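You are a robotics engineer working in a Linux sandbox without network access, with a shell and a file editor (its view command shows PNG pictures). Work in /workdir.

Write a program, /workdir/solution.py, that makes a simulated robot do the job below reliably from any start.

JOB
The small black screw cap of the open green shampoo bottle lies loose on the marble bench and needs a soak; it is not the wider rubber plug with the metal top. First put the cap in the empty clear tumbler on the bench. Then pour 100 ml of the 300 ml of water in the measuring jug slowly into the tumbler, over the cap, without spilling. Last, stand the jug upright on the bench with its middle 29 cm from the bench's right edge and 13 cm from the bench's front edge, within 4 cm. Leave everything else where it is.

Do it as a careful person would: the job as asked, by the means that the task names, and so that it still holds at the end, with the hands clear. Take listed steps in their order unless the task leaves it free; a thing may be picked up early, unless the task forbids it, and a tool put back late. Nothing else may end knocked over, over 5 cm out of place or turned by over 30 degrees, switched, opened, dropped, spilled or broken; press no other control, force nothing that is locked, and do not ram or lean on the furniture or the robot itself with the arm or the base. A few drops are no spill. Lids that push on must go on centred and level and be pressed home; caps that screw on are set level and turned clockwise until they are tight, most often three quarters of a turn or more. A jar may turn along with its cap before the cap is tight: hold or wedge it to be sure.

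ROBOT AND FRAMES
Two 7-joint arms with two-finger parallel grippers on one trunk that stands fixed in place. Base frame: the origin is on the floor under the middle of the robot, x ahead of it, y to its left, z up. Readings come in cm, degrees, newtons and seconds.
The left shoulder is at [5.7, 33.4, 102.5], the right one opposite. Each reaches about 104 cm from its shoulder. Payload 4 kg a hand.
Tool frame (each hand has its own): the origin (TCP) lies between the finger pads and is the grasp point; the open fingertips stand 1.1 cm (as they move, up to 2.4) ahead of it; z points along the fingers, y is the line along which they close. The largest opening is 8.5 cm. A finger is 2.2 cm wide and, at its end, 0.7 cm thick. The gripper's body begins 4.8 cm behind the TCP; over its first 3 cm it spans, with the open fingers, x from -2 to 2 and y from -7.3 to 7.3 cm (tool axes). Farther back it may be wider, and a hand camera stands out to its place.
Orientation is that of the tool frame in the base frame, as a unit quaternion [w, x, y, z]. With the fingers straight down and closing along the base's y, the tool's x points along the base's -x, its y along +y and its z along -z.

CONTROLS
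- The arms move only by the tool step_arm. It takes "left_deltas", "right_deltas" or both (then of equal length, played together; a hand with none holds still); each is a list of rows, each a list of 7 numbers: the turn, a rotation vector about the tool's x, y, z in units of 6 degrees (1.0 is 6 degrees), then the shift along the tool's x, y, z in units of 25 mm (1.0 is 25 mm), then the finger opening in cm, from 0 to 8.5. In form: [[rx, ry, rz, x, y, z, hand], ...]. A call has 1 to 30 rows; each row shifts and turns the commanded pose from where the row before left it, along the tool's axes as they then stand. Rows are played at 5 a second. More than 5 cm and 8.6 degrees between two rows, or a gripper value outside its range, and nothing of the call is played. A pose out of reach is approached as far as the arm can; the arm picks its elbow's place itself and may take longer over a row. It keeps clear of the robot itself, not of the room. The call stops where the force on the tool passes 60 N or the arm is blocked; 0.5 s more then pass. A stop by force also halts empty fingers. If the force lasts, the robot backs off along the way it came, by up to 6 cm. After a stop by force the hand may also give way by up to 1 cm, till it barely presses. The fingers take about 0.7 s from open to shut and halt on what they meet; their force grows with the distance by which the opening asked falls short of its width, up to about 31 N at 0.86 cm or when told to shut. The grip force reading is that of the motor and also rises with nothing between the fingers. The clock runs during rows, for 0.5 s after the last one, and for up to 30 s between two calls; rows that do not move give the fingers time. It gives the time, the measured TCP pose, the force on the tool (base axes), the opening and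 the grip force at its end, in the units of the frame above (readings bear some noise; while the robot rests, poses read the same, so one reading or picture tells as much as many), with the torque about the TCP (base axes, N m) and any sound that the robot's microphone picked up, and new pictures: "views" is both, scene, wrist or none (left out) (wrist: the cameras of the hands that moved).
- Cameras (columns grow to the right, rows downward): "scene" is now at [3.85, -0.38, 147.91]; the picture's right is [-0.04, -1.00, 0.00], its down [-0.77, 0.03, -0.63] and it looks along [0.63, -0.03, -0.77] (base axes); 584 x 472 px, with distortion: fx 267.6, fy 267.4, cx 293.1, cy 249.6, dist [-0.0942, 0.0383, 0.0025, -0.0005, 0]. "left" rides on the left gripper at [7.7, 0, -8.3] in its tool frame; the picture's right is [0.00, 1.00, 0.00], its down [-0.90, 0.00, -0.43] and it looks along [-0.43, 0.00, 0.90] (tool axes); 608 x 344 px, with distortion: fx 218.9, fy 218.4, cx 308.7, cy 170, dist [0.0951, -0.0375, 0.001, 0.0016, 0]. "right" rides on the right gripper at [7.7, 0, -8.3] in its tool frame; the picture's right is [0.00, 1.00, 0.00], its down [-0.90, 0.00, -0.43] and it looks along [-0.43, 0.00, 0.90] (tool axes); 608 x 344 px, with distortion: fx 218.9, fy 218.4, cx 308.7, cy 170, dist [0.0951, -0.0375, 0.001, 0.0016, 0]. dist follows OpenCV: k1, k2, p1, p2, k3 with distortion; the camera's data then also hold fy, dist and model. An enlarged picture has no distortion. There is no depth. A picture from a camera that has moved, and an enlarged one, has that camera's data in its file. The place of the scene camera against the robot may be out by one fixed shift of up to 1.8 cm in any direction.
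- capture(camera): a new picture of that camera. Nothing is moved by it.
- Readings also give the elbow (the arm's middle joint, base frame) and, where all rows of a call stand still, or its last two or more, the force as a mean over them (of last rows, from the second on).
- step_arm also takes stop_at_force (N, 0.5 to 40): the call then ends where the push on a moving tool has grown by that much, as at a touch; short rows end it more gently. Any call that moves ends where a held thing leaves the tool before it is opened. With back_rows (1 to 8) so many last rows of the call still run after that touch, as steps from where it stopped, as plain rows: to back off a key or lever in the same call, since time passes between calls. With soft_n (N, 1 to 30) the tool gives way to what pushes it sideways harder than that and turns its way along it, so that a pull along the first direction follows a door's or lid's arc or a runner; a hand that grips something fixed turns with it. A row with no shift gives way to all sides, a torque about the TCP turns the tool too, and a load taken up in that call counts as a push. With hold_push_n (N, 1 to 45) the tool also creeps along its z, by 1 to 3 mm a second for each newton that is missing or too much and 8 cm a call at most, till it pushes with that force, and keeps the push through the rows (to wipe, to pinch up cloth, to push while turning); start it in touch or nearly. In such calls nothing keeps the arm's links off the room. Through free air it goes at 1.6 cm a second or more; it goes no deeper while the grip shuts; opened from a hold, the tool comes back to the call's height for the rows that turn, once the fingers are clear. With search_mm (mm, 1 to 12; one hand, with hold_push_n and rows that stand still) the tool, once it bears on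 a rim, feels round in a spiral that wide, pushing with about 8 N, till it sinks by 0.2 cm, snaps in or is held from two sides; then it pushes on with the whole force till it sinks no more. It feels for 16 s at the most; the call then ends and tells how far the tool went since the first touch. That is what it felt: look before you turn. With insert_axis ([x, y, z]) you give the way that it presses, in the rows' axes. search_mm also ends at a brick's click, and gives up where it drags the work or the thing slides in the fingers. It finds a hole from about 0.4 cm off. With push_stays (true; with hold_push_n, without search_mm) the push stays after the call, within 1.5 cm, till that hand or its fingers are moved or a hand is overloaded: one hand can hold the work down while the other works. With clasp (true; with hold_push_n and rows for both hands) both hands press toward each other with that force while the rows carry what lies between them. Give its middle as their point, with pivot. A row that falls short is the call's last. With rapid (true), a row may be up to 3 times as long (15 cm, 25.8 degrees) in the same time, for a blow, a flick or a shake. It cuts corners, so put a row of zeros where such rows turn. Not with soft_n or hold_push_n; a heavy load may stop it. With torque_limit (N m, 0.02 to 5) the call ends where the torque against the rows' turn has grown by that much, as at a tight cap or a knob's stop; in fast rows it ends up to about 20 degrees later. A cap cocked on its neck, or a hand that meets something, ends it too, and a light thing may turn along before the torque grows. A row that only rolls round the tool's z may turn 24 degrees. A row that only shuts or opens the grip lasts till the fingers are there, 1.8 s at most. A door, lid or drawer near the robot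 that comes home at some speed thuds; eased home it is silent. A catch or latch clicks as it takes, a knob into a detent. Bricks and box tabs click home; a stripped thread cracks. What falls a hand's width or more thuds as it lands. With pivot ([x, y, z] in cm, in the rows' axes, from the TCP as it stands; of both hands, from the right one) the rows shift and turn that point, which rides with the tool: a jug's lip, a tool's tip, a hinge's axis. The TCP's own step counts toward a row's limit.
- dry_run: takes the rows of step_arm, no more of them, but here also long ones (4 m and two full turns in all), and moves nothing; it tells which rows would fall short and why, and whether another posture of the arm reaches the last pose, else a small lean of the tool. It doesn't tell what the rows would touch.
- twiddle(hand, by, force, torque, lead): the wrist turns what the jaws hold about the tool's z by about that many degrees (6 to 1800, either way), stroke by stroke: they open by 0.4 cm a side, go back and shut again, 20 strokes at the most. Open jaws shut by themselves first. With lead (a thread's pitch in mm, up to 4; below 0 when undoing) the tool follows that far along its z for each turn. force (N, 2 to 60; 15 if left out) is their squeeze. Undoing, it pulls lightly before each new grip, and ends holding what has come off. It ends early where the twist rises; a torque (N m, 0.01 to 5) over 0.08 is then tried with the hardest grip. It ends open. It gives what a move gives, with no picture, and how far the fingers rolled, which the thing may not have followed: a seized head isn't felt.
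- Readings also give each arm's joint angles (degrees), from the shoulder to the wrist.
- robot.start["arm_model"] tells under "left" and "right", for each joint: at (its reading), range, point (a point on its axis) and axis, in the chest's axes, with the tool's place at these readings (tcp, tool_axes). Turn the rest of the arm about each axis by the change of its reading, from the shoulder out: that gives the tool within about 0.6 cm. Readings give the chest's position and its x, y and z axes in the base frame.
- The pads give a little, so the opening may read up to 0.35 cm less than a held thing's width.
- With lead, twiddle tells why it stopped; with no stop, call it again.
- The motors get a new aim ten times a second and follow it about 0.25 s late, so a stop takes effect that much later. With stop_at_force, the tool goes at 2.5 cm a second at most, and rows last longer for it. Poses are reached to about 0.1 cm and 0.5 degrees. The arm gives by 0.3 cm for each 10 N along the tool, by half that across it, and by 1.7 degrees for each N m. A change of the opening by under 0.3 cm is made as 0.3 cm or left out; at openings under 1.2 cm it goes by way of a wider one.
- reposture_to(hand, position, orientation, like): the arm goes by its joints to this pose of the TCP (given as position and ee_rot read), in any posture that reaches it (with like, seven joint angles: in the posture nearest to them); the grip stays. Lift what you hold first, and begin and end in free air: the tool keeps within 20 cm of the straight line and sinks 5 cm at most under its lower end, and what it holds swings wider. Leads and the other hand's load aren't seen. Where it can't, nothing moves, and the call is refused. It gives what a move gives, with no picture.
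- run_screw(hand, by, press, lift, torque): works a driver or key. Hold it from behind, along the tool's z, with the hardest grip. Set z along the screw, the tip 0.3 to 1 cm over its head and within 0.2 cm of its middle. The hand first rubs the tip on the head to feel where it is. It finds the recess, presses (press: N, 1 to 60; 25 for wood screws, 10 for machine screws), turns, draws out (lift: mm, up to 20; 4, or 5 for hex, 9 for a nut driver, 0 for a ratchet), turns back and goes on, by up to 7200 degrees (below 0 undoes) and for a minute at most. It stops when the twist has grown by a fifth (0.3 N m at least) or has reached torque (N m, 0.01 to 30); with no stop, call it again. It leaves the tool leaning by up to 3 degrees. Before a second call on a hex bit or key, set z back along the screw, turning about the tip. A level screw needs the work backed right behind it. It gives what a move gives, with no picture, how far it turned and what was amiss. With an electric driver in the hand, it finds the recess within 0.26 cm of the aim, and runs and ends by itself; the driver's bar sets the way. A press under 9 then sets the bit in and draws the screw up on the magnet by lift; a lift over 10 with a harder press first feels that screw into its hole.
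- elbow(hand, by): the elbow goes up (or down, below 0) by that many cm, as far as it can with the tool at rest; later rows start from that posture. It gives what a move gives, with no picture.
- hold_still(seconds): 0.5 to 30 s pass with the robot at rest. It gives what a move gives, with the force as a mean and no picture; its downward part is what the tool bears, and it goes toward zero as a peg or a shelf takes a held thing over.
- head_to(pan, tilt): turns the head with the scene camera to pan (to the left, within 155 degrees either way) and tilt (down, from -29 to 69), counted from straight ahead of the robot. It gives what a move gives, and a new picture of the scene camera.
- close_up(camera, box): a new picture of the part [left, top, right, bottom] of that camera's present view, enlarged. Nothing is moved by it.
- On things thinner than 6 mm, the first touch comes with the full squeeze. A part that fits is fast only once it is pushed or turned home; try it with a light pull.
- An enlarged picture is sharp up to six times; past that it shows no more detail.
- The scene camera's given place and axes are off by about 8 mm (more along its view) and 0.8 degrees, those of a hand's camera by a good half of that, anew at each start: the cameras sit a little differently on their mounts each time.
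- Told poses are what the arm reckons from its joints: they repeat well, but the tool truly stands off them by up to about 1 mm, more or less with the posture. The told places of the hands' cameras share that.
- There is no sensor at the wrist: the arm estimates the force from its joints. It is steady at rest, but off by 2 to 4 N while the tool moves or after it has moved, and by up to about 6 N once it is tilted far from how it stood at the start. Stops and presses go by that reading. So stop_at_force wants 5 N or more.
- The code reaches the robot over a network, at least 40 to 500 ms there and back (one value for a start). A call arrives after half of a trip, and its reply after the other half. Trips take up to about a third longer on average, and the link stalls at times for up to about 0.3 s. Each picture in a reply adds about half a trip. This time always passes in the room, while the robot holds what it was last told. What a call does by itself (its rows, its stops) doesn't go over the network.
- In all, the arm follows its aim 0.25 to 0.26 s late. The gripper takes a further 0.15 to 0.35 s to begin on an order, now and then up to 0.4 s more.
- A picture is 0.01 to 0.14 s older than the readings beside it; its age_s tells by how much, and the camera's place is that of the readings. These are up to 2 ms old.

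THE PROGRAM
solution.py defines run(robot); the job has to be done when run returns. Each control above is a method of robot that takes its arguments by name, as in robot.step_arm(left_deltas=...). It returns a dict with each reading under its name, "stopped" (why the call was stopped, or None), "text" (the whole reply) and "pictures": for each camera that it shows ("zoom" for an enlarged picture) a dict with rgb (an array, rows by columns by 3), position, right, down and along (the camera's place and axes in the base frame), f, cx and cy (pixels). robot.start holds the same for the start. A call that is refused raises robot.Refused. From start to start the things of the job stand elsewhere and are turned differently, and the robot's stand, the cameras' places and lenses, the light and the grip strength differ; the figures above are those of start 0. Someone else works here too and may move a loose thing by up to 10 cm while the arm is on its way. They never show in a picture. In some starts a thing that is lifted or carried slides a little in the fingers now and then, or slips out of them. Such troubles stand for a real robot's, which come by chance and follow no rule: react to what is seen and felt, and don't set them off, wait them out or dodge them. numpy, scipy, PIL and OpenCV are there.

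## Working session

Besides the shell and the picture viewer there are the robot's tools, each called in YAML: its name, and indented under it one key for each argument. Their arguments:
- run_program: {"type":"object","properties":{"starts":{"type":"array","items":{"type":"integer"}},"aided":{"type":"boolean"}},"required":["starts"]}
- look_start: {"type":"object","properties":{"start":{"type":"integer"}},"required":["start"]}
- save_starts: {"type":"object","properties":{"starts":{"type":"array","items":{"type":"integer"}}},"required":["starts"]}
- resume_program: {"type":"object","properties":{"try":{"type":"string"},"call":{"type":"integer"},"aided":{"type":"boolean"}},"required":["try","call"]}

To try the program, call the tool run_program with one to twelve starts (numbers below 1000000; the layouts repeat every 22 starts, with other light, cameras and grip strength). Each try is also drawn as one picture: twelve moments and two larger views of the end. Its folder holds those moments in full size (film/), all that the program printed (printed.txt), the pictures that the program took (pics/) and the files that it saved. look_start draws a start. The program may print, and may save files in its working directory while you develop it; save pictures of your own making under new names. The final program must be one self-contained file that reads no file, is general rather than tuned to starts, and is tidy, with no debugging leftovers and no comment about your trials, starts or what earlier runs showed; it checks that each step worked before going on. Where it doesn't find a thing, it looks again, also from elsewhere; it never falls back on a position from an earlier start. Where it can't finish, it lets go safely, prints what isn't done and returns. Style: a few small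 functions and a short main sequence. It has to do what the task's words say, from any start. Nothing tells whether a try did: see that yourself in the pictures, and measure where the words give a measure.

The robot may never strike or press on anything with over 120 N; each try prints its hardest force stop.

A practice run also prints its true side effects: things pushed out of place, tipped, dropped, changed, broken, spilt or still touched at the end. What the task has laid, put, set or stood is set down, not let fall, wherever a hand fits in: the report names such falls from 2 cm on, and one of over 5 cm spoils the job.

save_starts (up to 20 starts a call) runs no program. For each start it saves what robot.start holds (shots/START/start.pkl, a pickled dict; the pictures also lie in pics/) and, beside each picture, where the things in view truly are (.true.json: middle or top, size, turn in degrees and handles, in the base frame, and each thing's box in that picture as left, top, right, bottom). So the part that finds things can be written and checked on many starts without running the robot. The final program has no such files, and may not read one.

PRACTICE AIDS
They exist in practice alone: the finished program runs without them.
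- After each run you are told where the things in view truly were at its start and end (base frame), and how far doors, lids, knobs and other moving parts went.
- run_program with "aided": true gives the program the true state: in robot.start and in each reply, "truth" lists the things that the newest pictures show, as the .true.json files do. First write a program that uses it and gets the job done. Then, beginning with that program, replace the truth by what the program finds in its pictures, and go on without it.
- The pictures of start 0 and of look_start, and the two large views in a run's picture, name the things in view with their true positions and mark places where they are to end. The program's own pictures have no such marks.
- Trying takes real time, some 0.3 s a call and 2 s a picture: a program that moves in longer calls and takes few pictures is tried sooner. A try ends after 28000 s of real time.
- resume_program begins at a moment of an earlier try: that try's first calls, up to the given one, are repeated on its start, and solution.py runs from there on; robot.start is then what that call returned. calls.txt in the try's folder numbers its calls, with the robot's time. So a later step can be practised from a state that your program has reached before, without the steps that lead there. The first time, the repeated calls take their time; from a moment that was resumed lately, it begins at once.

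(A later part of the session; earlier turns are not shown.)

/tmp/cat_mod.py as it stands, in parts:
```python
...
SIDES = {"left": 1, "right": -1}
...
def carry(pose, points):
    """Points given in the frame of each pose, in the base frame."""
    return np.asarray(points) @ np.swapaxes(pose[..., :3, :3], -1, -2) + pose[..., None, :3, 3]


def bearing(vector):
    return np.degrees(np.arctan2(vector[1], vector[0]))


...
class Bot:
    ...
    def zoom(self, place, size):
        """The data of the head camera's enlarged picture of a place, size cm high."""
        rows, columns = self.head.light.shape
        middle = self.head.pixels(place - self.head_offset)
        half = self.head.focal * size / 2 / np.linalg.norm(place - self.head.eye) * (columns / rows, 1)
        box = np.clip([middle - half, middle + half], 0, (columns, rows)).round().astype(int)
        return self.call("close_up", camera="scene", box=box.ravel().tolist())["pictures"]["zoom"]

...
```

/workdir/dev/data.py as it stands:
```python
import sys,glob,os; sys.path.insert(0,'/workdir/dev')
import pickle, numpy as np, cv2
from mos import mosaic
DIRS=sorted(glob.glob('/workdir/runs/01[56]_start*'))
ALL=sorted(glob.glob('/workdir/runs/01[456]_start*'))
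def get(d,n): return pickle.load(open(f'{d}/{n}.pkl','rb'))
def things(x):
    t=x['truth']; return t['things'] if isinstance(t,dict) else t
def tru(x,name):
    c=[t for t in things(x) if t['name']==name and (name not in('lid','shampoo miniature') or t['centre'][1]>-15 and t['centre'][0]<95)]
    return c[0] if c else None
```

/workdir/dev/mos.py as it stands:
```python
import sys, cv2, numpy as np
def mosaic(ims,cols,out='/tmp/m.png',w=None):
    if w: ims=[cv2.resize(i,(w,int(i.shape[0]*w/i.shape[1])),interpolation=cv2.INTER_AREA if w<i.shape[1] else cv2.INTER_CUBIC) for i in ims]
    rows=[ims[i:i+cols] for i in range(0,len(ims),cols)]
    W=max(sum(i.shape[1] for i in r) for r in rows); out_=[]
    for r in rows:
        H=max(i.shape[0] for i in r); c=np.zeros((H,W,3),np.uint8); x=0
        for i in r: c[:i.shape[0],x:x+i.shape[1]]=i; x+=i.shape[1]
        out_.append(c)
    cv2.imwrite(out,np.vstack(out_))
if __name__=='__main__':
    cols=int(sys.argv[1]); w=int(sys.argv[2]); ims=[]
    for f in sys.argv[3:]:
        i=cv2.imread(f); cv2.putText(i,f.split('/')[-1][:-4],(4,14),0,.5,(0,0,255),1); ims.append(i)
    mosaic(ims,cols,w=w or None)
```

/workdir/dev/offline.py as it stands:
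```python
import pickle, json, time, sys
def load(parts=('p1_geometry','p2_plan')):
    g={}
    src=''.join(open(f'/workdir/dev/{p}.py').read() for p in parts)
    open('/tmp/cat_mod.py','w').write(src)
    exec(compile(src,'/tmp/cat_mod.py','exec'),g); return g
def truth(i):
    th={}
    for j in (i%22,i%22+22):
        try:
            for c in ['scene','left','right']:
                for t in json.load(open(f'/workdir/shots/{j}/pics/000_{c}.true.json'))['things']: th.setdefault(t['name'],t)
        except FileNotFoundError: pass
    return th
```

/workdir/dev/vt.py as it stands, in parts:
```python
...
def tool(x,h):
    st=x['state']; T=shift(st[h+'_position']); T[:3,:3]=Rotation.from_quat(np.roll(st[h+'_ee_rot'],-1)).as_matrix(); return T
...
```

View /tmp/m.png

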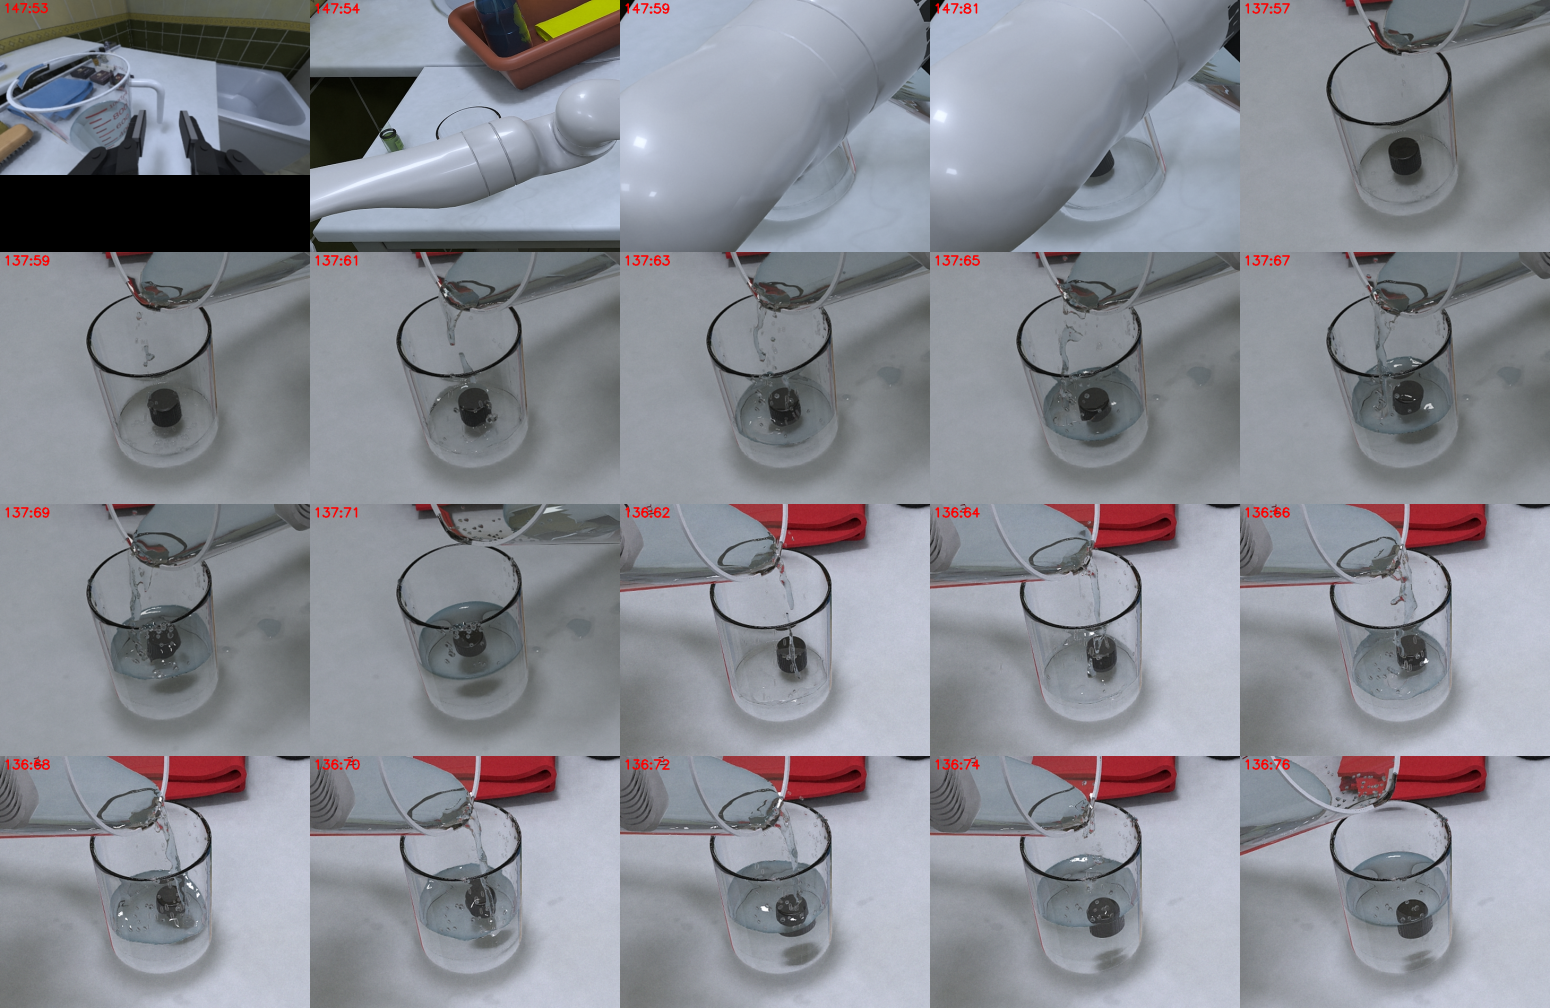

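```bash
cd /workdir; ls runs/012_start5 runs/013_start5 | tr '\n' ' '; cat runs/013_start5/solution.py runs/013_start5/printed.txt; tail -30 runs/012_start5/solution.py; cat runs/012_start5/printed.txt; cat runs/011_start14/printed.txt
```

```text
runs/012_start5: calls.txt film film.png pics printed.txt scene.pkl scene.png solution.py t45.pkl t45.png  runs/013_start5: calls.txt film film.png p0.pkl p0.png p1.pkl p1.png p2.pkl p2.png p3.pkl p3.png p4.pkl p4.png p5.pkl p5.png pics printed.txt solution.py import sys; sys.path.insert(0,'/workdir/dev')
from pourlib import *
def run(robot):
    b,S=resume(robot); t0=time.time()
    ramp(b,S,np.linspace(45,58,13)[1:]); look(b,S,'p0')
    ramp(b,S,np.linspace(58,67,19)[1:]); look(b,S,'p1'); look(b,S,'p2'); look(b,S,'p3');look(b,S,'p4')
    ramp(b,S,[65,62,58,54,51,50]); look(b,S,'p5')
    print(time.time()-t0)
t 69.9 tilt 57.81 None
t 74.7 tilt 66.73 None
t 78.3 tilt 50.47 None
288.243057012558
import sys; sys.path.insert(0,'/workdir/dev')
from aided import *
def run(robot):
    b=Bot(robot)
    for s in SIDES: b.park(s)
    r=b.call('head_to',pan=0,tilt=42); v=true_view(r); ps=keep(b,'scene',r,'scene')
    c=plan_cap(b.arms['left'],v); h='left'
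    b.opening[h]=4.0
    b.swing(h,c.first); b.move(h,level(c.grasp,8),c.grasp); print('cap',b.grip(h,0))
    d=drop_pose(v.tumbler,*c.drop)
    b.move(h,level(c.grasp,17),level(d,17),d); b.grip(h,2.7); b.move(h,level(d,22)); b.park(h)
    p=plan_job(b.arms.values(),v,False); h=p.arm.side; print(h,p.cost,p.heading,p.lift)
    b.opening[h]=3.6; g=v.jug@p.grip
    b.swing(h,p.first); b.move(h,backed(g,7)); b.move(h,g,speed=8); print('jug',b.grip(h,0))
    b.move(h,*crossing(p,v.jug,lip_pose(v.tumbler,p.heading,0,p.lift),p.lift)[:2],speed=10)
    b.move(h,*[lip_pose(v.tumbler,p.heading,t,p.lift)@p.grip for t in(30,45)],speed=8)
    zoom_at(b,'scene',ps,[*v.tumbler,88],24,'t45')
    pickle.dump(dict(side=h,grip=p.grip,heading=p.heading,lift=p.lift,tumbler=v.tumbler,ps=ps),open('/workdir/dev/pourstate.pkl','wb'))
    print(b.state['time_s'])
cap 2.04
right 14.00620448907406 135 3
jug 1.25
65.0
move right t 4.3 p [ 40.09 -35.07 114.97] err [ 0.09 -0.07 -0.03] rot [0.11 0.11 0.  ] F [0.7, 1.2, 0.1] T [-0.23, 0.1, -0.09] open 8.53 0.0 q [-54.2, 8.9, -59.6, 82.3, 7.6, 93.0, 175.3]
posture [-5.91 45.43 -5.42 53.91 -2.41 61.71 18.52] margin 45.97328664575165 elbow 127.25224403316092 err 3.2169303252706024e-05 end [ 5.85 53.97 -2.3  54.98 -1.16 51.26  8.68]
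reposture 15.1 [77.03, 34.03, 98.04] [-6.5, 45.6, -6.9, 53.5, -0.9, 62.0, 17.5] None
move left t 17.6 p [76.39 34.1  83.1 ] err [-0.02 -0.06 -0.09] rot [ 0.06  0.14 -0.03] F [0.2, 2.8, 0.4] T [-0.23, -0.08, -0.03] open 3.59 0.1 q [-7.3, 52.7, -7.3, 68.0, -0.9, 40.6, 19.5]
grip left 0 2.04 30.4 F [0.2, 2.7, 0.0] T [-0.21, -0.11, -0.04] None
move left t 23.7 p [79.51 22.58 88.34] err [ 0.01 -0.02  0.04] rot [-0.09 -0.31 -0.19] F [-1.1, -0.5, 1.9] T [0.15, -0.13, 0.32] open 2.04 31.3 q [5.0, 53.7, -4.4, 55.2, 1.2, 51.0, 7.6]
grip left 2.6 2.65 0.0 F [-0.9, -0.4, 1.0] T [0.19, -0.15, 0.37] None
move left t 28.0 p [ 79.51  22.63 101.97] err [ 0.01  0.03 -0.03] rot [ 0.05  0.01 -0.05] F [0.1, 1.5, -0.8] T [-0.02, -0.02, 0.05] open 2.65 0.0 q [5.5, 50.5, -4.3, 36.5, 0.8, 73.3, 7.4]
posture [ 29.49  35.22  -4.43 107.97 -23.71 -51.19  16.43] margin 35.05490252187107 elbow 121.5652371032145 err 1.8674646898152455e-06 end [ 12.73  43.94  24.32 107.25  12.25 -60.51  47.39]
reposture 36.4 [71.97, 1.75, 109.11] [30.6, 35.0, -2.8, 107.9, -23.5, -50.3, 15.5] None
move left t 38.5 p [72.06  1.71 91.05] err [ 0.08 -0.04 -0.05] rot [ 0.04 -0.32 -0.12] F [1.3, 3.1, 0.2] T [-0.08, -0.36, -0.08] open 3.63 0.1 q [30.1, 59.1, -3.4, 108.0, -17.7, -73.8, 6.8]
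move left t 40.6 p [79.73 -0.24 90.42] err [0.05 0.07 0.02] rot [-0.03  0.15  0.03] F [0.1, 2.6, 1.4] T [-0.24, 0.13, -0.2] open 3.63 0.0 q [28.4, 62.9, -2.2, 92.2, -16.7, -61.3, 8.9]
grip left 0 1.24 31.0 F [0.0, 3.1, 0.9] T [-0.02, 0.07, -0.32] None
{'centre': [77.8, -7.6, 87.3], 'yaw': 75.0, 'tilt': 0}
move left t 46.8 p [ 79.75  -0.2  102.31] err [ 0.07  0.11 -0.09] rot [ 0.14 -0.06  0.32] F [1.5, 1.6, -6.2] T [0.27, -0.5, -0.1] open 1.24 30.8 q [28.5, 49.1, -1.9, 94.0, -19.4, -50.0, 12.6]
move left t 55.3 p [ 82.17  39.32 101.94] err [-0.27  0.03 -0.16] rot [-0.41 -0.3   0.27] F [1.0, -0.1, -3.3] T [0.38, -0.23, 0.22] open 1.24 30.7 q [-14.2, 46.8, 0.0, 101.5, 28.8, -56.8, -14.9]
posture [  25.78   56.53  -15.54  136.44    0.52 -101.87   13.02] margin 8.562226374361359 elbow 114.45269453340235 err 5.917725068065129e-07 end [ 29.57  73.67 -13.58 108.9    1.53 -91.77  13.07]
reposture 67.9 [53.49, 1.99, 95.96] [25.9, 56.4, -15.1, 136.4, 0.7, -101.7, 12.8] None
move right t 69.9 p [61.51 10.02 83.97] err [ 0.03  0.04 -0.03] rot [ 0.46 -0.08  0.02] F [0.3, -1.4, 3.7] T [-0.3, 0.34, -0.02] open 8.53 0.0 q [30.0, 73.8, -13.4, 108.7, 0.8, -92.1, 13.0]
move left t 75.0 p [ 81.79  35.29 103.59] err [ 0.04 -0.04  0.04] rot [ 0.2   0.17 -0.01] F [2.1, 2.0, -4.5] T [-0.09, -0.22, -0.12] open 1.15 30.9 q [6.1, 45.8, 19.6, 105.8, 15.7, -61.2, 36.7]
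{'centre': [81.5, 33.8, 95.7], 'yaw': 82.0, 'tilt': 58} {'centre': [79.5, 22.6, 84.6], 'yaw': -129.0, 'tilt': 0}
move left t 78.7 p [ 81.65  35.   103.92] err [-0.03  0.06 -0.04] rot [-0.34  0.04  0.03] F [0.8, 2.6, -3.2] T [0.01, -0.02, -0.2] open 1.15 30.4 q [7.1, 45.7, 20.3, 106.2, 14.7, -61.9, 38.8]
0 60 {'centre': [81.5, 33.7, 95.9], 'yaw': 83.0, 'tilt': 60} None
move left t 82.6 p [ 81.63  34.71 104.2 ] err [-0.01 -0.02  0.04] rot [ 0.27 -0.19 -0.2 ] F [0.1, 3.2, -5.3] T [0.01, -0.28, -0.29] open 1.15 30.8 q [7.3, 45.2, 20.6, 106.2, 15.6, -61.4, 39.3]
1 61 {'centre': [81.4, 33.6, 96.2], 'yaw': 82.0, 'tilt': 61} None
move left t 85.8 p [ 81.57  34.52 104.36] err [-0.03 -0.    0.  ] rot [0.17 0.43 0.27] F [-0.7, 2.4, -5.3] T [-0.08, -0.33, -0.09] open 1.15 31.0 q [8.2, 44.8, 20.9, 106.4, 14.5, -60.6, 40.2]
2 62 {'centre': [81.4, 33.5, 96.4], 'yaw': 82.0, 'tilt': 62} None
move left t 89.8 p [ 81.61  34.46 104.5 ] err [0.03 0.04 0.05] rot [ 0.13 -0.2  -0.5 ] F [1.7, 2.3, -4.9] T [-0.07, -0.17, 0.05] open 1.15 30.9 q [8.1, 45.0, 21.3, 106.3, 15.2, -61.2, 40.9]
3 62.5 {'centre': [81.5, 33.5, 96.5], 'yaw': 82.0, 'tilt': 63} None
4 62.5 {'centre': [81.5, 33.5, 96.5], 'yaw': 82.0, 'tilt': 63} None
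5 62.5 {'centre': [81.4, 33.5, 96.5], 'yaw': 82.0, 'tilt': 63} None
move left t 96.7 p [ 81.63  34.36 104.57] err [0.06 0.05 0.02] rot [-0.35  0.03 -0.12] F [1.6, 2.0, -4.9] T [-0.12, -0.3, 0.06] open 1.15 31.0 q [8.7, 45.2, 21.4, 106.4, 13.8, -61.5, 41.6]
6 63 {'centre': [81.5, 33.5, 96.5], 'yaw': 83.0, 'tilt': 63} None
7 63 {'centre': [81.5, 33.5, 96.5], 'yaw': 83.0, 'tilt': 63} None
8 63 {'centre': [81.5, 33.5, 96.5], 'yaw': 83.0, 'tilt': 63} None
move left t 103.9 p [ 81.43  34.1  104.75] err [-0.12 -0.11  0.11] rot [0.04 0.29 0.44] F [2.2, 2.8, -4.6] T [0.06, -0.22, -0.11] open 1.15 31.0 q [9.0, 44.5, 21.3, 106.7, 13.9, -60.7, 41.7]
9 63.5 {'centre': [81.3, 33.3, 96.6], 'yaw': 82.0, 'tilt': 63} None
10 63.5 {'centre': [81.3, 33.2, 96.6], 'yaw': 82.0, 'tilt': 63} None
11 63.5 {'centre': [81.3, 33.2, 96.6], 'yaw': 82.0, 'tilt': 63} None
move left t 111.0 p [ 81.56  34.15 104.75] err [0.03 0.05 0.01] rot [ 0.09 -0.04 -0.1 ] F [2.0, 1.6, -4.3] T [0.02, -0.2, -0.01] open 1.15 30.3 q [8.9, 44.7, 21.6, 106.5, 14.4, -61.0, 42.1]
12 64 {'centre': [81.4, 33.4, 96.7], 'yaw': 82.0, 'tilt': 64} None
13 64 {'centre': [81.4, 33.4, 96.7], 'yaw': 82.0, 'tilt': 64} None
14 64 {'centre': [81.4, 33.4, 96.7], 'yaw': 82.0, 'tilt': 64} None
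move left t 118.6 p [ 81.48  33.88 104.8 ] err [-0.03 -0.11 -0.03] rot [-0.16 -0.2  -0.21] F [1.4, 2.1, -3.9] T [0.02, -0.15, 0.1] open 1.15 30.6 q [9.4, 44.9, 21.8, 106.7, 13.9, -61.5, 42.9]
15 64.5 {'centre': [81.4, 33.3, 96.8], 'yaw': 83.0, 'tilt': 65} None
16 64.5 {'centre': [81.4, 33.3, 96.8], 'yaw': 83.0, 'tilt': 65} None
17 64.5 {'centre': [81.4, 33.3, 96.8], 'yaw': 83.0, 'tilt': 65} None
move left t 125.6 p [ 81.53  33.93 104.91] err [ 0.04  0.05 -0.01] rot [-0.11 -0.2   0.29] F [1.4, 1.8, -3.8] T [0.07, -0.25, 0.08] open 1.15 31.3 q [9.3, 44.7, 21.8, 106.6, 14.0, -61.4, 42.9]
18 65 {'centre': [81.4, 33.3, 96.9], 'yaw': 83.0, 'tilt': 65} None
19 65 {'centre': [81.4, 33.3, 96.9], 'yaw': 83.0, 'tilt': 65} None
20 65 {'centre': [81.4, 33.3, 96.9], 'yaw': 83.0, 'tilt': 65} None
move left t 132.9 p [ 81.41  33.75 105.08] err [-0.06 -0.02  0.07] rot [ 0.08 -0.13 -0.4 ] F [2.1, 1.7, -4.8] T [0.06, -0.28, 0.12] open 1.15 30.7 q [9.9, 44.4, 22.2, 106.8, 13.9, -60.8, 43.8]
21 65.5 {'centre': [81.3, 33.2, 97.0], 'yaw': 82.0, 'tilt': 66} None
22 65.5 {'centre': [81.3, 33.2, 97.0], 'yaw': 82.0, 'tilt': 66} None
23 65.5 {'centre': [81.3, 33.2, 97.0], 'yaw': 82.0, 'tilt': 66} None
move left t 139.9 p [ 81.53  33.64 105.05] err [ 0.08 -0.02 -0.05] rot [0.   0.42 0.23] F [2.3, 0.7, -4.6] T [0.09, -0.2, 0.19] open 1.15 31.0 q [10.4, 44.4, 22.3, 106.7, 12.9, -60.4, 44.2]
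24 66 {'centre': [81.4, 33.2, 97.0], 'yaw': 82.0, 'tilt': 66} None
25 66 {'centre': [81.4, 33.2, 97.0], 'yaw': 82.0, 'tilt': 66} None
26 66 {'centre': [81.4, 33.2, 97.0], 'yaw': 82.0, 'tilt': 66} None
move left t 147.8 p [ 81.43  33.53 105.29] err [-0.   -0.02  0.1 ] rot [ 0.34 -0.03  0.09] F [2.9, 0.6, -3.9] T [0.14, -0.13, 0.19] open 1.15 30.7 q [10.3, 44.0, 22.4, 106.8, 13.9, -60.3, 44.3]
27 66.5 {'centre': [81.3, 33.1, 97.2], 'yaw': 82.0, 'tilt': 66} None
28 66.5 {'centre': [81.3, 33.1, 97.2], 'yaw': 82.0, 'tilt': 66} None
29 66.5 {'centre': [81.3, 33.1, 97.2], 'yaw': 82.0, 'tilt': 66} None
move left t 155.1 p [ 81.46  33.47 105.24] err [ 0.05  0.03 -0.04] rot [ 0.03 -0.14 -0.08] F [2.4, 0.6, -2.8] T [0.1, -0.19, 0.07] open 1.15 30.6 q [10.5, 44.4, 22.6, 106.8, 13.4, -60.9, 44.9]
30 67 {'centre': [81.4, 33.1, 97.2], 'yaw': 82.0, 'tilt': 67} None
31 67 {'centre': [81.4, 33.1, 97.2], 'yaw': 82.0, 'tilt': 67} None
32 67 {'centre': [81.4, 33.1, 97.2], 'yaw': 82.0, 'tilt': 67} None
move left t 162.2 p [ 81.38  33.29 105.36] err [-0.01 -0.04 -0.01] rot [-0.49  0.17 -0.13] F [2.5, 0.5, -3.4] T [-0.03, -0.2, 0.02] open 1.15 30.8 q [11.3, 44.4, 22.9, 107.1, 12.1, -61.1, 46.0]
33 67.5 {'centre': [81.4, 33.1, 97.3], 'yaw': 84.0, 'tilt': 67} None
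34 67.5 {'centre': [81.4, 33.1, 97.3], 'yaw': 84.0, 'tilt': 67} None
35 67.5 {'centre': [81.4, 33.1, 97.3], 'yaw': 84.0, 'tilt': 67} None
move left t 169.5 p [ 81.28  33.24 105.51] err [-0.09  0.03  0.06] rot [ 0.24  0.03 -0.02] F [2.8, 0.2, -4.1] T [-0.13, -0.36, 0.24] open 1.15 31.0 q [11.1, 43.8, 23.0, 107.1, 13.4, -60.2, 45.8]
36 68 {'centre': [81.2, 33.0, 97.4], 'yaw': 82.0, 'tilt': 68} None
37 68 {'centre': [81.2, 33.0, 97.4], 'yaw': 82.0, 'tilt': 68} None
38 68 {'centre': [81.2, 33.0, 97.4], 'yaw': 82.0, 'tilt': 68} None
move left t 177.4 p [ 81.42  33.11 105.51] err [ 0.07  0.01 -0.03] rot [ 0.05 -0.18 -0.05] F [1.5, 0.8, -3.5] T [-0.12, -0.3, 0.18] open 1.15 30.9 q [11.4, 44.2, 23.2, 106.9, 12.8, -60.7, 46.4]
39 68.5 {'centre': [81.4, 33.0, 97.4], 'yaw': 83.0, 'tilt': 68} None
40 68.5 {'centre': [81.4, 33.0, 97.4], 'yaw': 83.0, 'tilt': 68} None
41 68.5 {'centre': [81.4, 33.0, 97.4], 'yaw': 83.0, 'tilt': 68} None
move left t 184.3 p [ 81.27  32.99 105.6 ] err [-0.06  0.01 -0.02] rot [ 0.03 -0.13  0.38] F [1.6, 2.0, -2.5] T [-0.14, -0.02, 0.0] open 1.15 30.8 q [11.6, 43.9, 23.2, 107.2, 12.8, -60.6, 46.5]
42 69 {'centre': [81.3, 32.9, 97.6], 'yaw': 83.0, 'tilt': 68} None
43 69 {'centre': [81.3, 32.9, 97.6], 'yaw': 83.0, 'tilt': 68} None
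44 69 {'centre': [81.3, 32.9, 97.6], 'yaw': 83.0, 'tilt': 68} None
move left t 196.1 p [ 82.42  39.29 102.14] err [-0.02 -0.    0.04] rot [-0.28  0.09 -0.52] F [0.7, 2.9, -3.5] T [0.25, -0.22, -0.18] open 1.15 30.8 q [-14.4, 46.6, -0.4, 100.9, 29.3, -55.5, -14.5]
move left t 204.8 p [ 79.73  -0.27 102.6 ] err [0.05 0.04 0.2 ] rot [0.06 0.11 0.26] F [1.9, 1.7, -2.0] T [0.24, 0.09, 0.08] open 1.15 31.5 q [28.1, 48.7, -2.8, 93.8, -19.9, -49.5, 13.8]
move left t 210.7 p [79.7  -0.33 93.53] err [ 0.02 -0.02  3.13] rot [-0.03 -0.04  0.16] F [0.8, 1.5, -1.8] T [0.31, -0.09, 0.03] open 1.15 30.7 q [12.6, 64.0, -29.0, 92.5, -13.6, -64.4, 31.2]
grip left 3.6 3.59 0.1 F [0.7, 5.1, 1.2] T [0.02, -0.07, -0.43] None
move left t 213.6 p [79.69 -0.31 93.54] err [ 17.71 -32.06 -17.56] rot [ 0.05 -0.02  0.08] F [1.1, 4.3, 1.3] T [0.04, 0.04, -0.4] open 3.59 0.1 q [12.5, 64.0, -29.0, 92.5, -13.5, -64.3, 31.2]
```

```bash
cd /workdir; ls runs/011_start14/*.png | tr '\n' ' '; python3 - <<'E'
import sys,glob,pickle,cv2,numpy as np; sys.path.insert(0,'/workdir/dev')
from mos import mosaic
f=sorted(glob.glob('runs/011_start14/pics/*zoom*.png')); print(len(f))
ims=[cv2.imread(x) for x in f[9::7]+f[-1:]]
for d in ('137','136','140'):
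    g=sorted(glob.glob(f'runs/020_start{d}/d/*zoom.pkl'))[-3]; i=pickle.load(open(g,'rb'))['pic']['rgb'][...,::-1]; ims.append(np.clip(i*1.3,0,255).astype(np.uint8))
mosaic(ims,3,w=520)
E
```

```text
runs/011_start14/a00.png runs/011_start14/a01.png runs/011_start14/a02.png runs/011_start14/a03.png runs/011_start14/a04.png runs/011_start14/a05.png runs/011_start14/a06.png runs/011_start14/a07.png runs/011_start14/a08.png runs/011_start14/a09.png runs/011_start14/a10.png runs/011_start14/a11.png runs/011_start14/a12.png runs/011_start14/a13.png runs/011_start14/a14.png runs/011_start14/a15.png runs/011_start14/a16.png runs/011_start14/a17.png runs/011_start14/a18.png runs/011_start14/a19.png runs/011_start14/a20.png runs/011_start14/a21.png runs/011_start14/a22.png runs/011_start14/a23.png runs/011_start14/a24.png runs/011_start14/a25.png runs/011_start14/a26.png runs/011_start14/a27.png runs/011_start14/a28.png runs/011_start14/a29.png runs/011_start14/a30.png runs/011_start14/a31.png runs/011_start14/a32.png runs/011_start14/a33.png runs/011_start14/a34.png runs/011_start14/a35.png runs/011_start14/a36.png runs/011_start14/a37.png runs/011_start14/a38.png runs/011_start14/a39.png runs/011_start14/a40.png runs/011_start14/a41.png runs/011_start14/a42.png runs/011_start14/a43.png runs/011_start14/a44.png runs/011_start14/end.png runs/011_start14/film.png runs/011_start14/jug0.png runs/011_start14/jug1.png runs/011_start14/l.png runs/011_start14/r.png runs/011_start14/s60.png runs/011_start14/s62.png runs/011_start14/s64.png runs/011_start14/s66.png runs/011_start14/s68.png runs/011_start14/tum0.png runs/011_start14/tum1.png 55
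```

View /tmp/m.png

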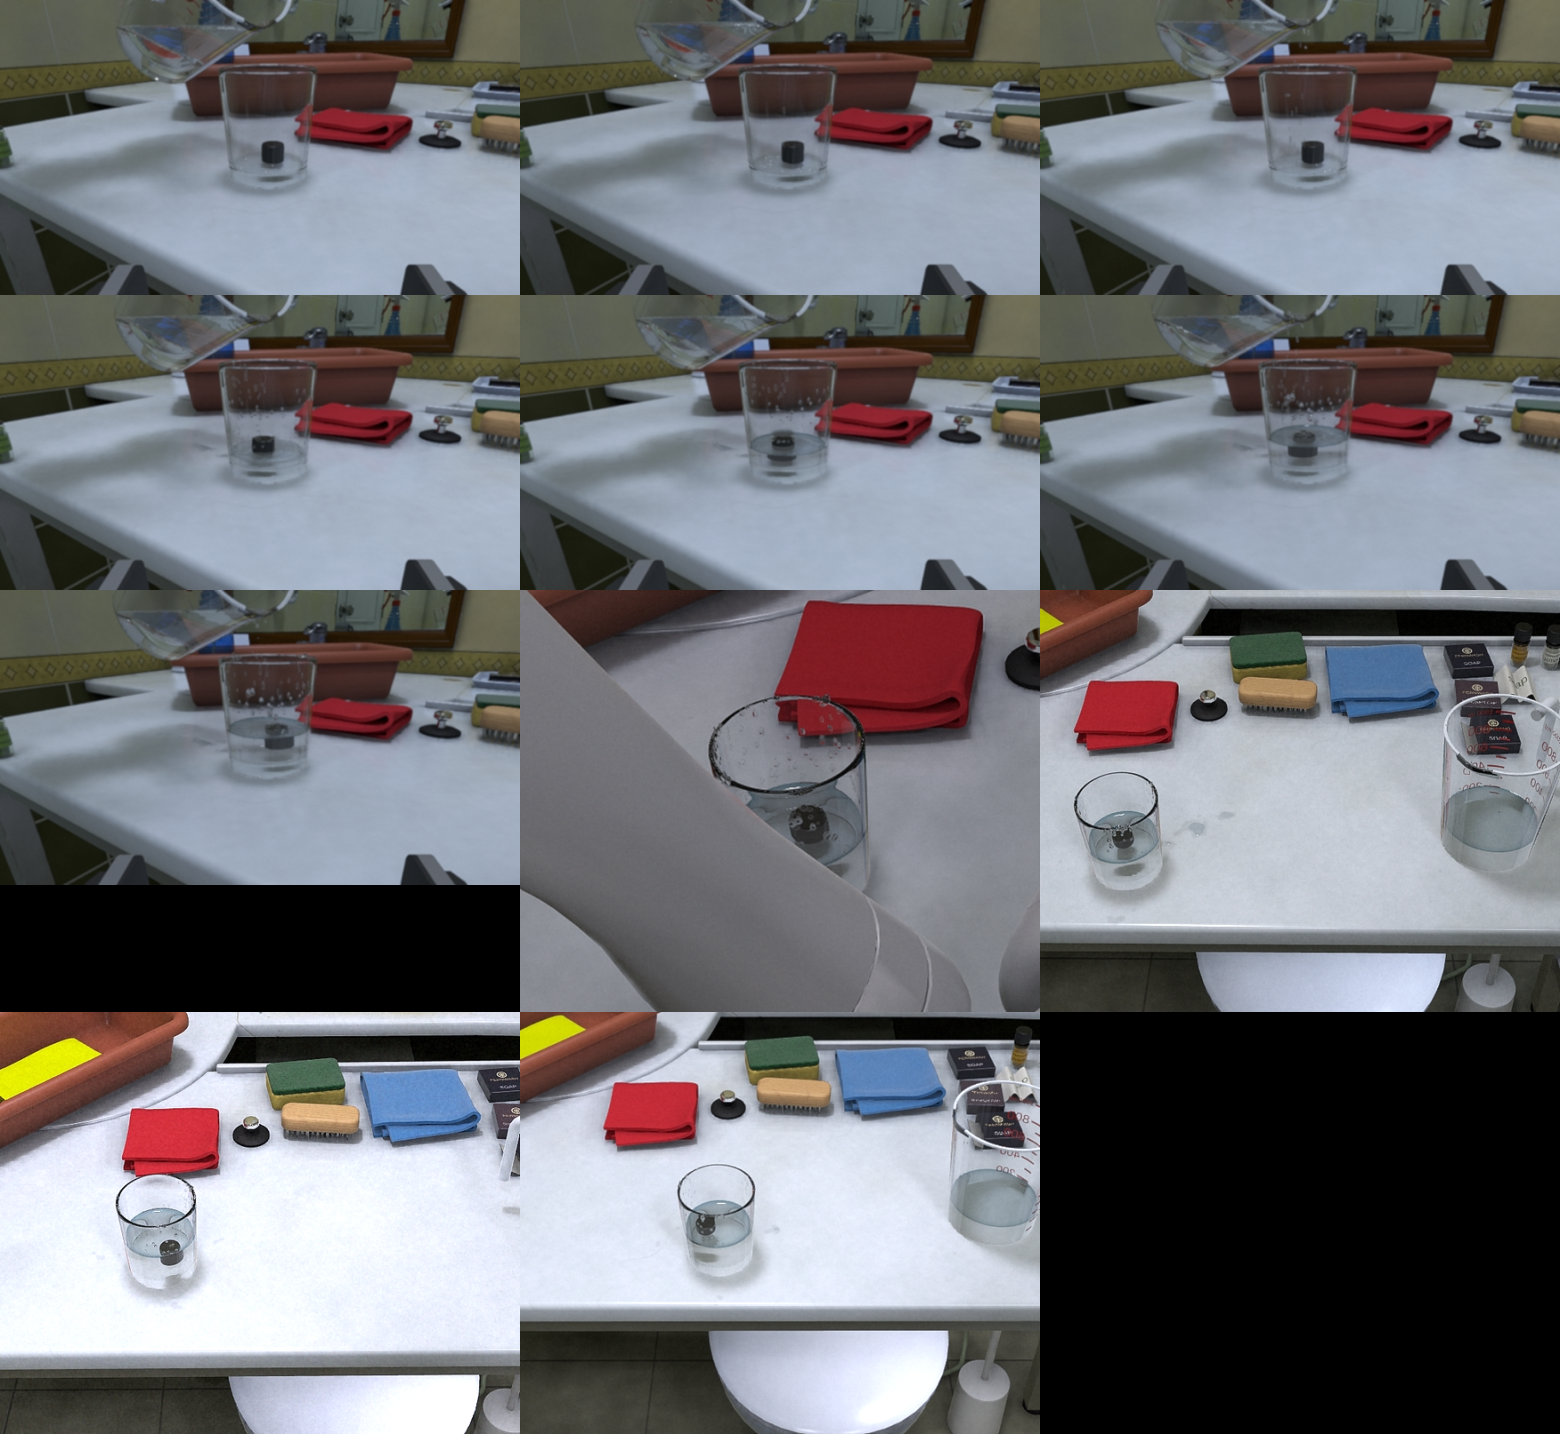

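```bash
cd /workdir; cat > dev/inhand.py <<'E'
import sys; sys.path.insert(0,'/workdir/dev')
from vt import *
for d in sys.argv[1:]:
    grip=None; last=None
    for f in sorted(glob.glob(d+'/d/*')):
        if f.endswith('take_jug.dat'):
            v,p=pickle.load(open(f,'rb')); grip=p['grip']; print(d[-3:],'take',f[-16:-13],'dip',round(np.degrees(np.arcsin(-grip[2,2]))))
        if not f.endswith('pkl') or grip is None: continue
        x=pickle.load(open(f,'rb'))
        if not x['truth']: continue
        j=tru(x,'measuring jug'); st=x['state']
        h=[s for s in SIDES if st[s+'_opening']<1.8]
        if not h or not j: continue
        J=tool(x,h[0])@np.linalg.inv(grip); c=carry(J,[[-2.45,0,7.27]])[0]; tilt=np.degrees(np.arccos(J[2,2])); e=J[:3,:3].T@(j['centre']-c)
        o=f"  {f[-12:-9]} tilt {tilt:.1f} true {j.get('tilt')} dyaw {(j['yaw']+180-bearing(J[:2,0])+180)%360-180:.1f} centre err (jug axes) {e} open {st[h[0]+'_opening']} F {st[h[0]+'_grip_force']}"
        if last is None or abs(tilt-last)>5: print(o); last=tilt
E
python3 dev/inhand.py runs/020_start1{37,36,40,47} | head -60; python3 - <<'E'
import pickle
x=pickle.load(open('/workdir/runs/020_start137/d/059_zoom.pkl','rb')); print(x['truth']); print(x['state']['text'])
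E
```

```text
137 take 026 dip 3
  037 tilt 39.6 true 39 dyaw -0.3 centre err (jug axes) [ 0.02 -0.21  0.06] open 1.25 F 32.9
  041 tilt 55.3 true 54 dyaw -0.5 centre err (jug axes) [ 0.06 -0.18  0.07] open 1.25 F 32.7
  049 tilt 60.4 true 59 dyaw -0.4 centre err (jug axes) [ 0.03 -0.19  0.12] open 1.25 F 32.2
  057 tilt 65.5 true 64 dyaw -0.8 centre err (jug axes) [ 0.1  -0.21  0.12] open 1.25 F 32.3
  067 tilt 71.7 true 70 dyaw -1.1 centre err (jug axes) [ 0.1  -0.23  0.16] open 1.25 F 32.9
  071 tilt 54.4 true 53 dyaw -1.0 centre err (jug axes) [ 0.13 -0.25  0.15] open 1.25 F 33.1
136 take 026 dip 3
  038 tilt 39.8 true 39 dyaw -6.1 centre err (jug axes) [-0.05  0.1  -0.  ] open 1.28 F 39.2
  042 tilt 55.4 true 53 dyaw -7.8 centre err (jug axes) [0.01 0.22 0.17] open 1.28 F 38.6
  052 tilt 61.2 true 59 dyaw -8.8 centre err (jug axes) [-0.02  0.23  0.16] open 1.24 F 38.9
  060 tilt 66.4 true 64 dyaw -9.6 centre err (jug axes) [0.07 0.17 0.16] open 1.24 F 38.7
  068 tilt 71.5 true 69 dyaw -12.3 centre err (jug axes) [-0.04  0.18  0.12] open 1.24 F 38.5
  076 tilt 54.1 true 52 dyaw -6.7 centre err (jug axes) [0.1  0.2  0.21] open 1.24 F 38.2
140 take 026 dip 14
140 take 044 dip 3
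  055 tilt 39.6 true 39 dyaw -1.1 centre err (jug axes) [ 0.03 -0.08  0.02] open 1.24 F 34.8
  059 tilt 55.1 true 54 dyaw -1.7 centre err (jug axes) [ 0.05 -0.08  0.11] open 1.24 F 34.8
  067 tilt 60.2 true 59 dyaw -1.2 centre err (jug axes) [ 0.07 -0.01  0.17] open 1.24 F 34.7
  077 tilt 66.8 true 65 dyaw -1.7 centre err (jug axes) [ 0.05 -0.04  0.13] open 1.24 F 34.9
  087 tilt 72.8 true 71 dyaw -2.6 centre err (jug axes) [ 0.05 -0.04  0.24] open 1.24 F 34.6
  089 tilt 54.6 true 53 dyaw -0.9 centre err (jug axes) [ 0.13 -0.03  0.22] open 1.24 F 34.7
147 take 026 dip 25
  037 tilt 40.0 true 40 dyaw 1.7 centre err (jug axes) [ 0.02 -0.25  0.05] open 1.19 F 33.9
147 take 048 dip 14
147 take 070 dip 14
147 take 092 dip 3
147 take 110 dip 14
147 take 131 dip 14
147 take 152 dip 14
147 take 173 dip 14
147 take 194 dip 14
147 take 215 dip 14
147 take 236 dip 14
147 take 257 dip 14
147 take 278 dip 14
[{'name': 'lid', 'centre': [68.7, 17.7, 82.0], 'size': [2.1, 2.1, 1.6], 'yaw': -102.0, 'tilt': 0, 'foot_top_z': [81.2, 82.8]}, {'name': 'tumbler', 'centre': [68.6, 17.8, 84.6], 'size': [8.0, 7.8, 9.2], 'yaw': 6.0, 'tilt': 0, 'foot_top_z': [80.0, 89.2]}, {'name': 'measuring jug', 'centre': [75.6, 10.6, 96.5], 'size': [16.6, 11.5, 14.5], 'yaw': -45.0, 'tilt': 65, 'foot_top_z': [85.8, 107.1], 'handles': [[77.1, 9.1, 103.9]]}, {'name': 'front strip', 'top': [72.8, 7.2, 80.0], 'size': [111.0, 25.0], 'yaw': -90.0}, {'name': 'basin plug', 'centre': [94.0, 11.5, 81.3], 'size': [4.6, 4.6, 2.6], 'yaw': -90.0, 'tilt': 0, 'foot_top_z': [80.0, 82.6], 'handles': [[94.0, 11.5, 82.2]]}, {'name': 'nail brush', 'centre': [94.5, 3.0, 81.7], 'size': [9.5, 3.6, 3.4], 'yaw': -96.0, 'tilt': 0, 'foot_top_z': [80.0, 83.4]}, {'name': 'toilet cloth', 'centre': [92.3, 20.9, 81.2], 'corners': [[97.5, 15.6, 80.5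], [98.1, 26.5, 81.1], [85.5, 24.9, 81.0], [87.0, 15.3, 82.5]], 'top_z': 83.2, 'own_corners': [[87.6, 26.6, 80.3], [87.1, 25.7, 80.8], [85.5, 24.9, 81.0], [87.4, 26.6, 82.0]], 'lies_open': 0.28}, {'name': 'sponge', 'centre': [103.0, 4.5, 81.6], 'corners': [[106.6, 0.5, 80.3], [105.3, 9.3, 80.3], [99.4, 8.5, 81.7], [100.7, -0.4, 82.9]], 'top_z': 83.2}, {'name': 'glass cloth', 'centre': [99.5, -9.7, 81.1], 'corners': [[105.8, -15.4, 80.6], [105.7, -3.0, 80.9], [91.6, -5.6, 81.1], [93.9, -16.3, 82.9]], 'top_z': 83.4, 'own_corners': [[93.4, -3.6, 80.3], [93.0, -4.7, 80.8], [91.6, -5.6, 81.1], [93.7, -3.5, 81.8]], 'lies_open': 0.28}, {'name': 'bathroom door', 'centre': [27.5, 92.1, 100.4], 'handles': [[57.4, 85.7, 98.5]], 'moves': 'turns', 'axis': [0.0, 0.0, -1.0], 'pivot': [-7.7, 89.4, 0.0], 'now': 0.0, 'shut_open': [0.0, 88.0]}, {'name': 'empty soap box flap', 'centre': [88.5, -19.2, 80.4], 'handles': [[88.5, -18.7, 80.7]], 'moves': 'turns', 'axis': [-1.0, -0.05, 0.0], 'pivot': [88.6, -19.9, 80.1], 'now': 62.0, 'shut_open': [0.0, 88.0]}, {'name': 'shampoo miniature', 'centre': [66.3, 44.8, 82.7], 'size': [2.1, 2.1, 5.4], 'yaw': -55.0, 'tilt': 0, 'foot_top_z': [80.0, 85.4]}, {'name': 'empty soap box', 'centre': [88.7, -22.5, 80.8], 'size': [5.2, 5.3, 1.6], 'yaw': -87.0, 'tilt': 0, 'foot_top_z': [80.0, 81.6]}, {'name': 'shower cap box', 'centre': [95.5, -21.5, 80.8], 'size': [5.2, 5.3, 1.6], 'yaw': -94.0, 'tilt': 0, 'foot_top_z': [80.0, 81.6]}]
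8.61 times; it has an f, cx and cy of its own
```

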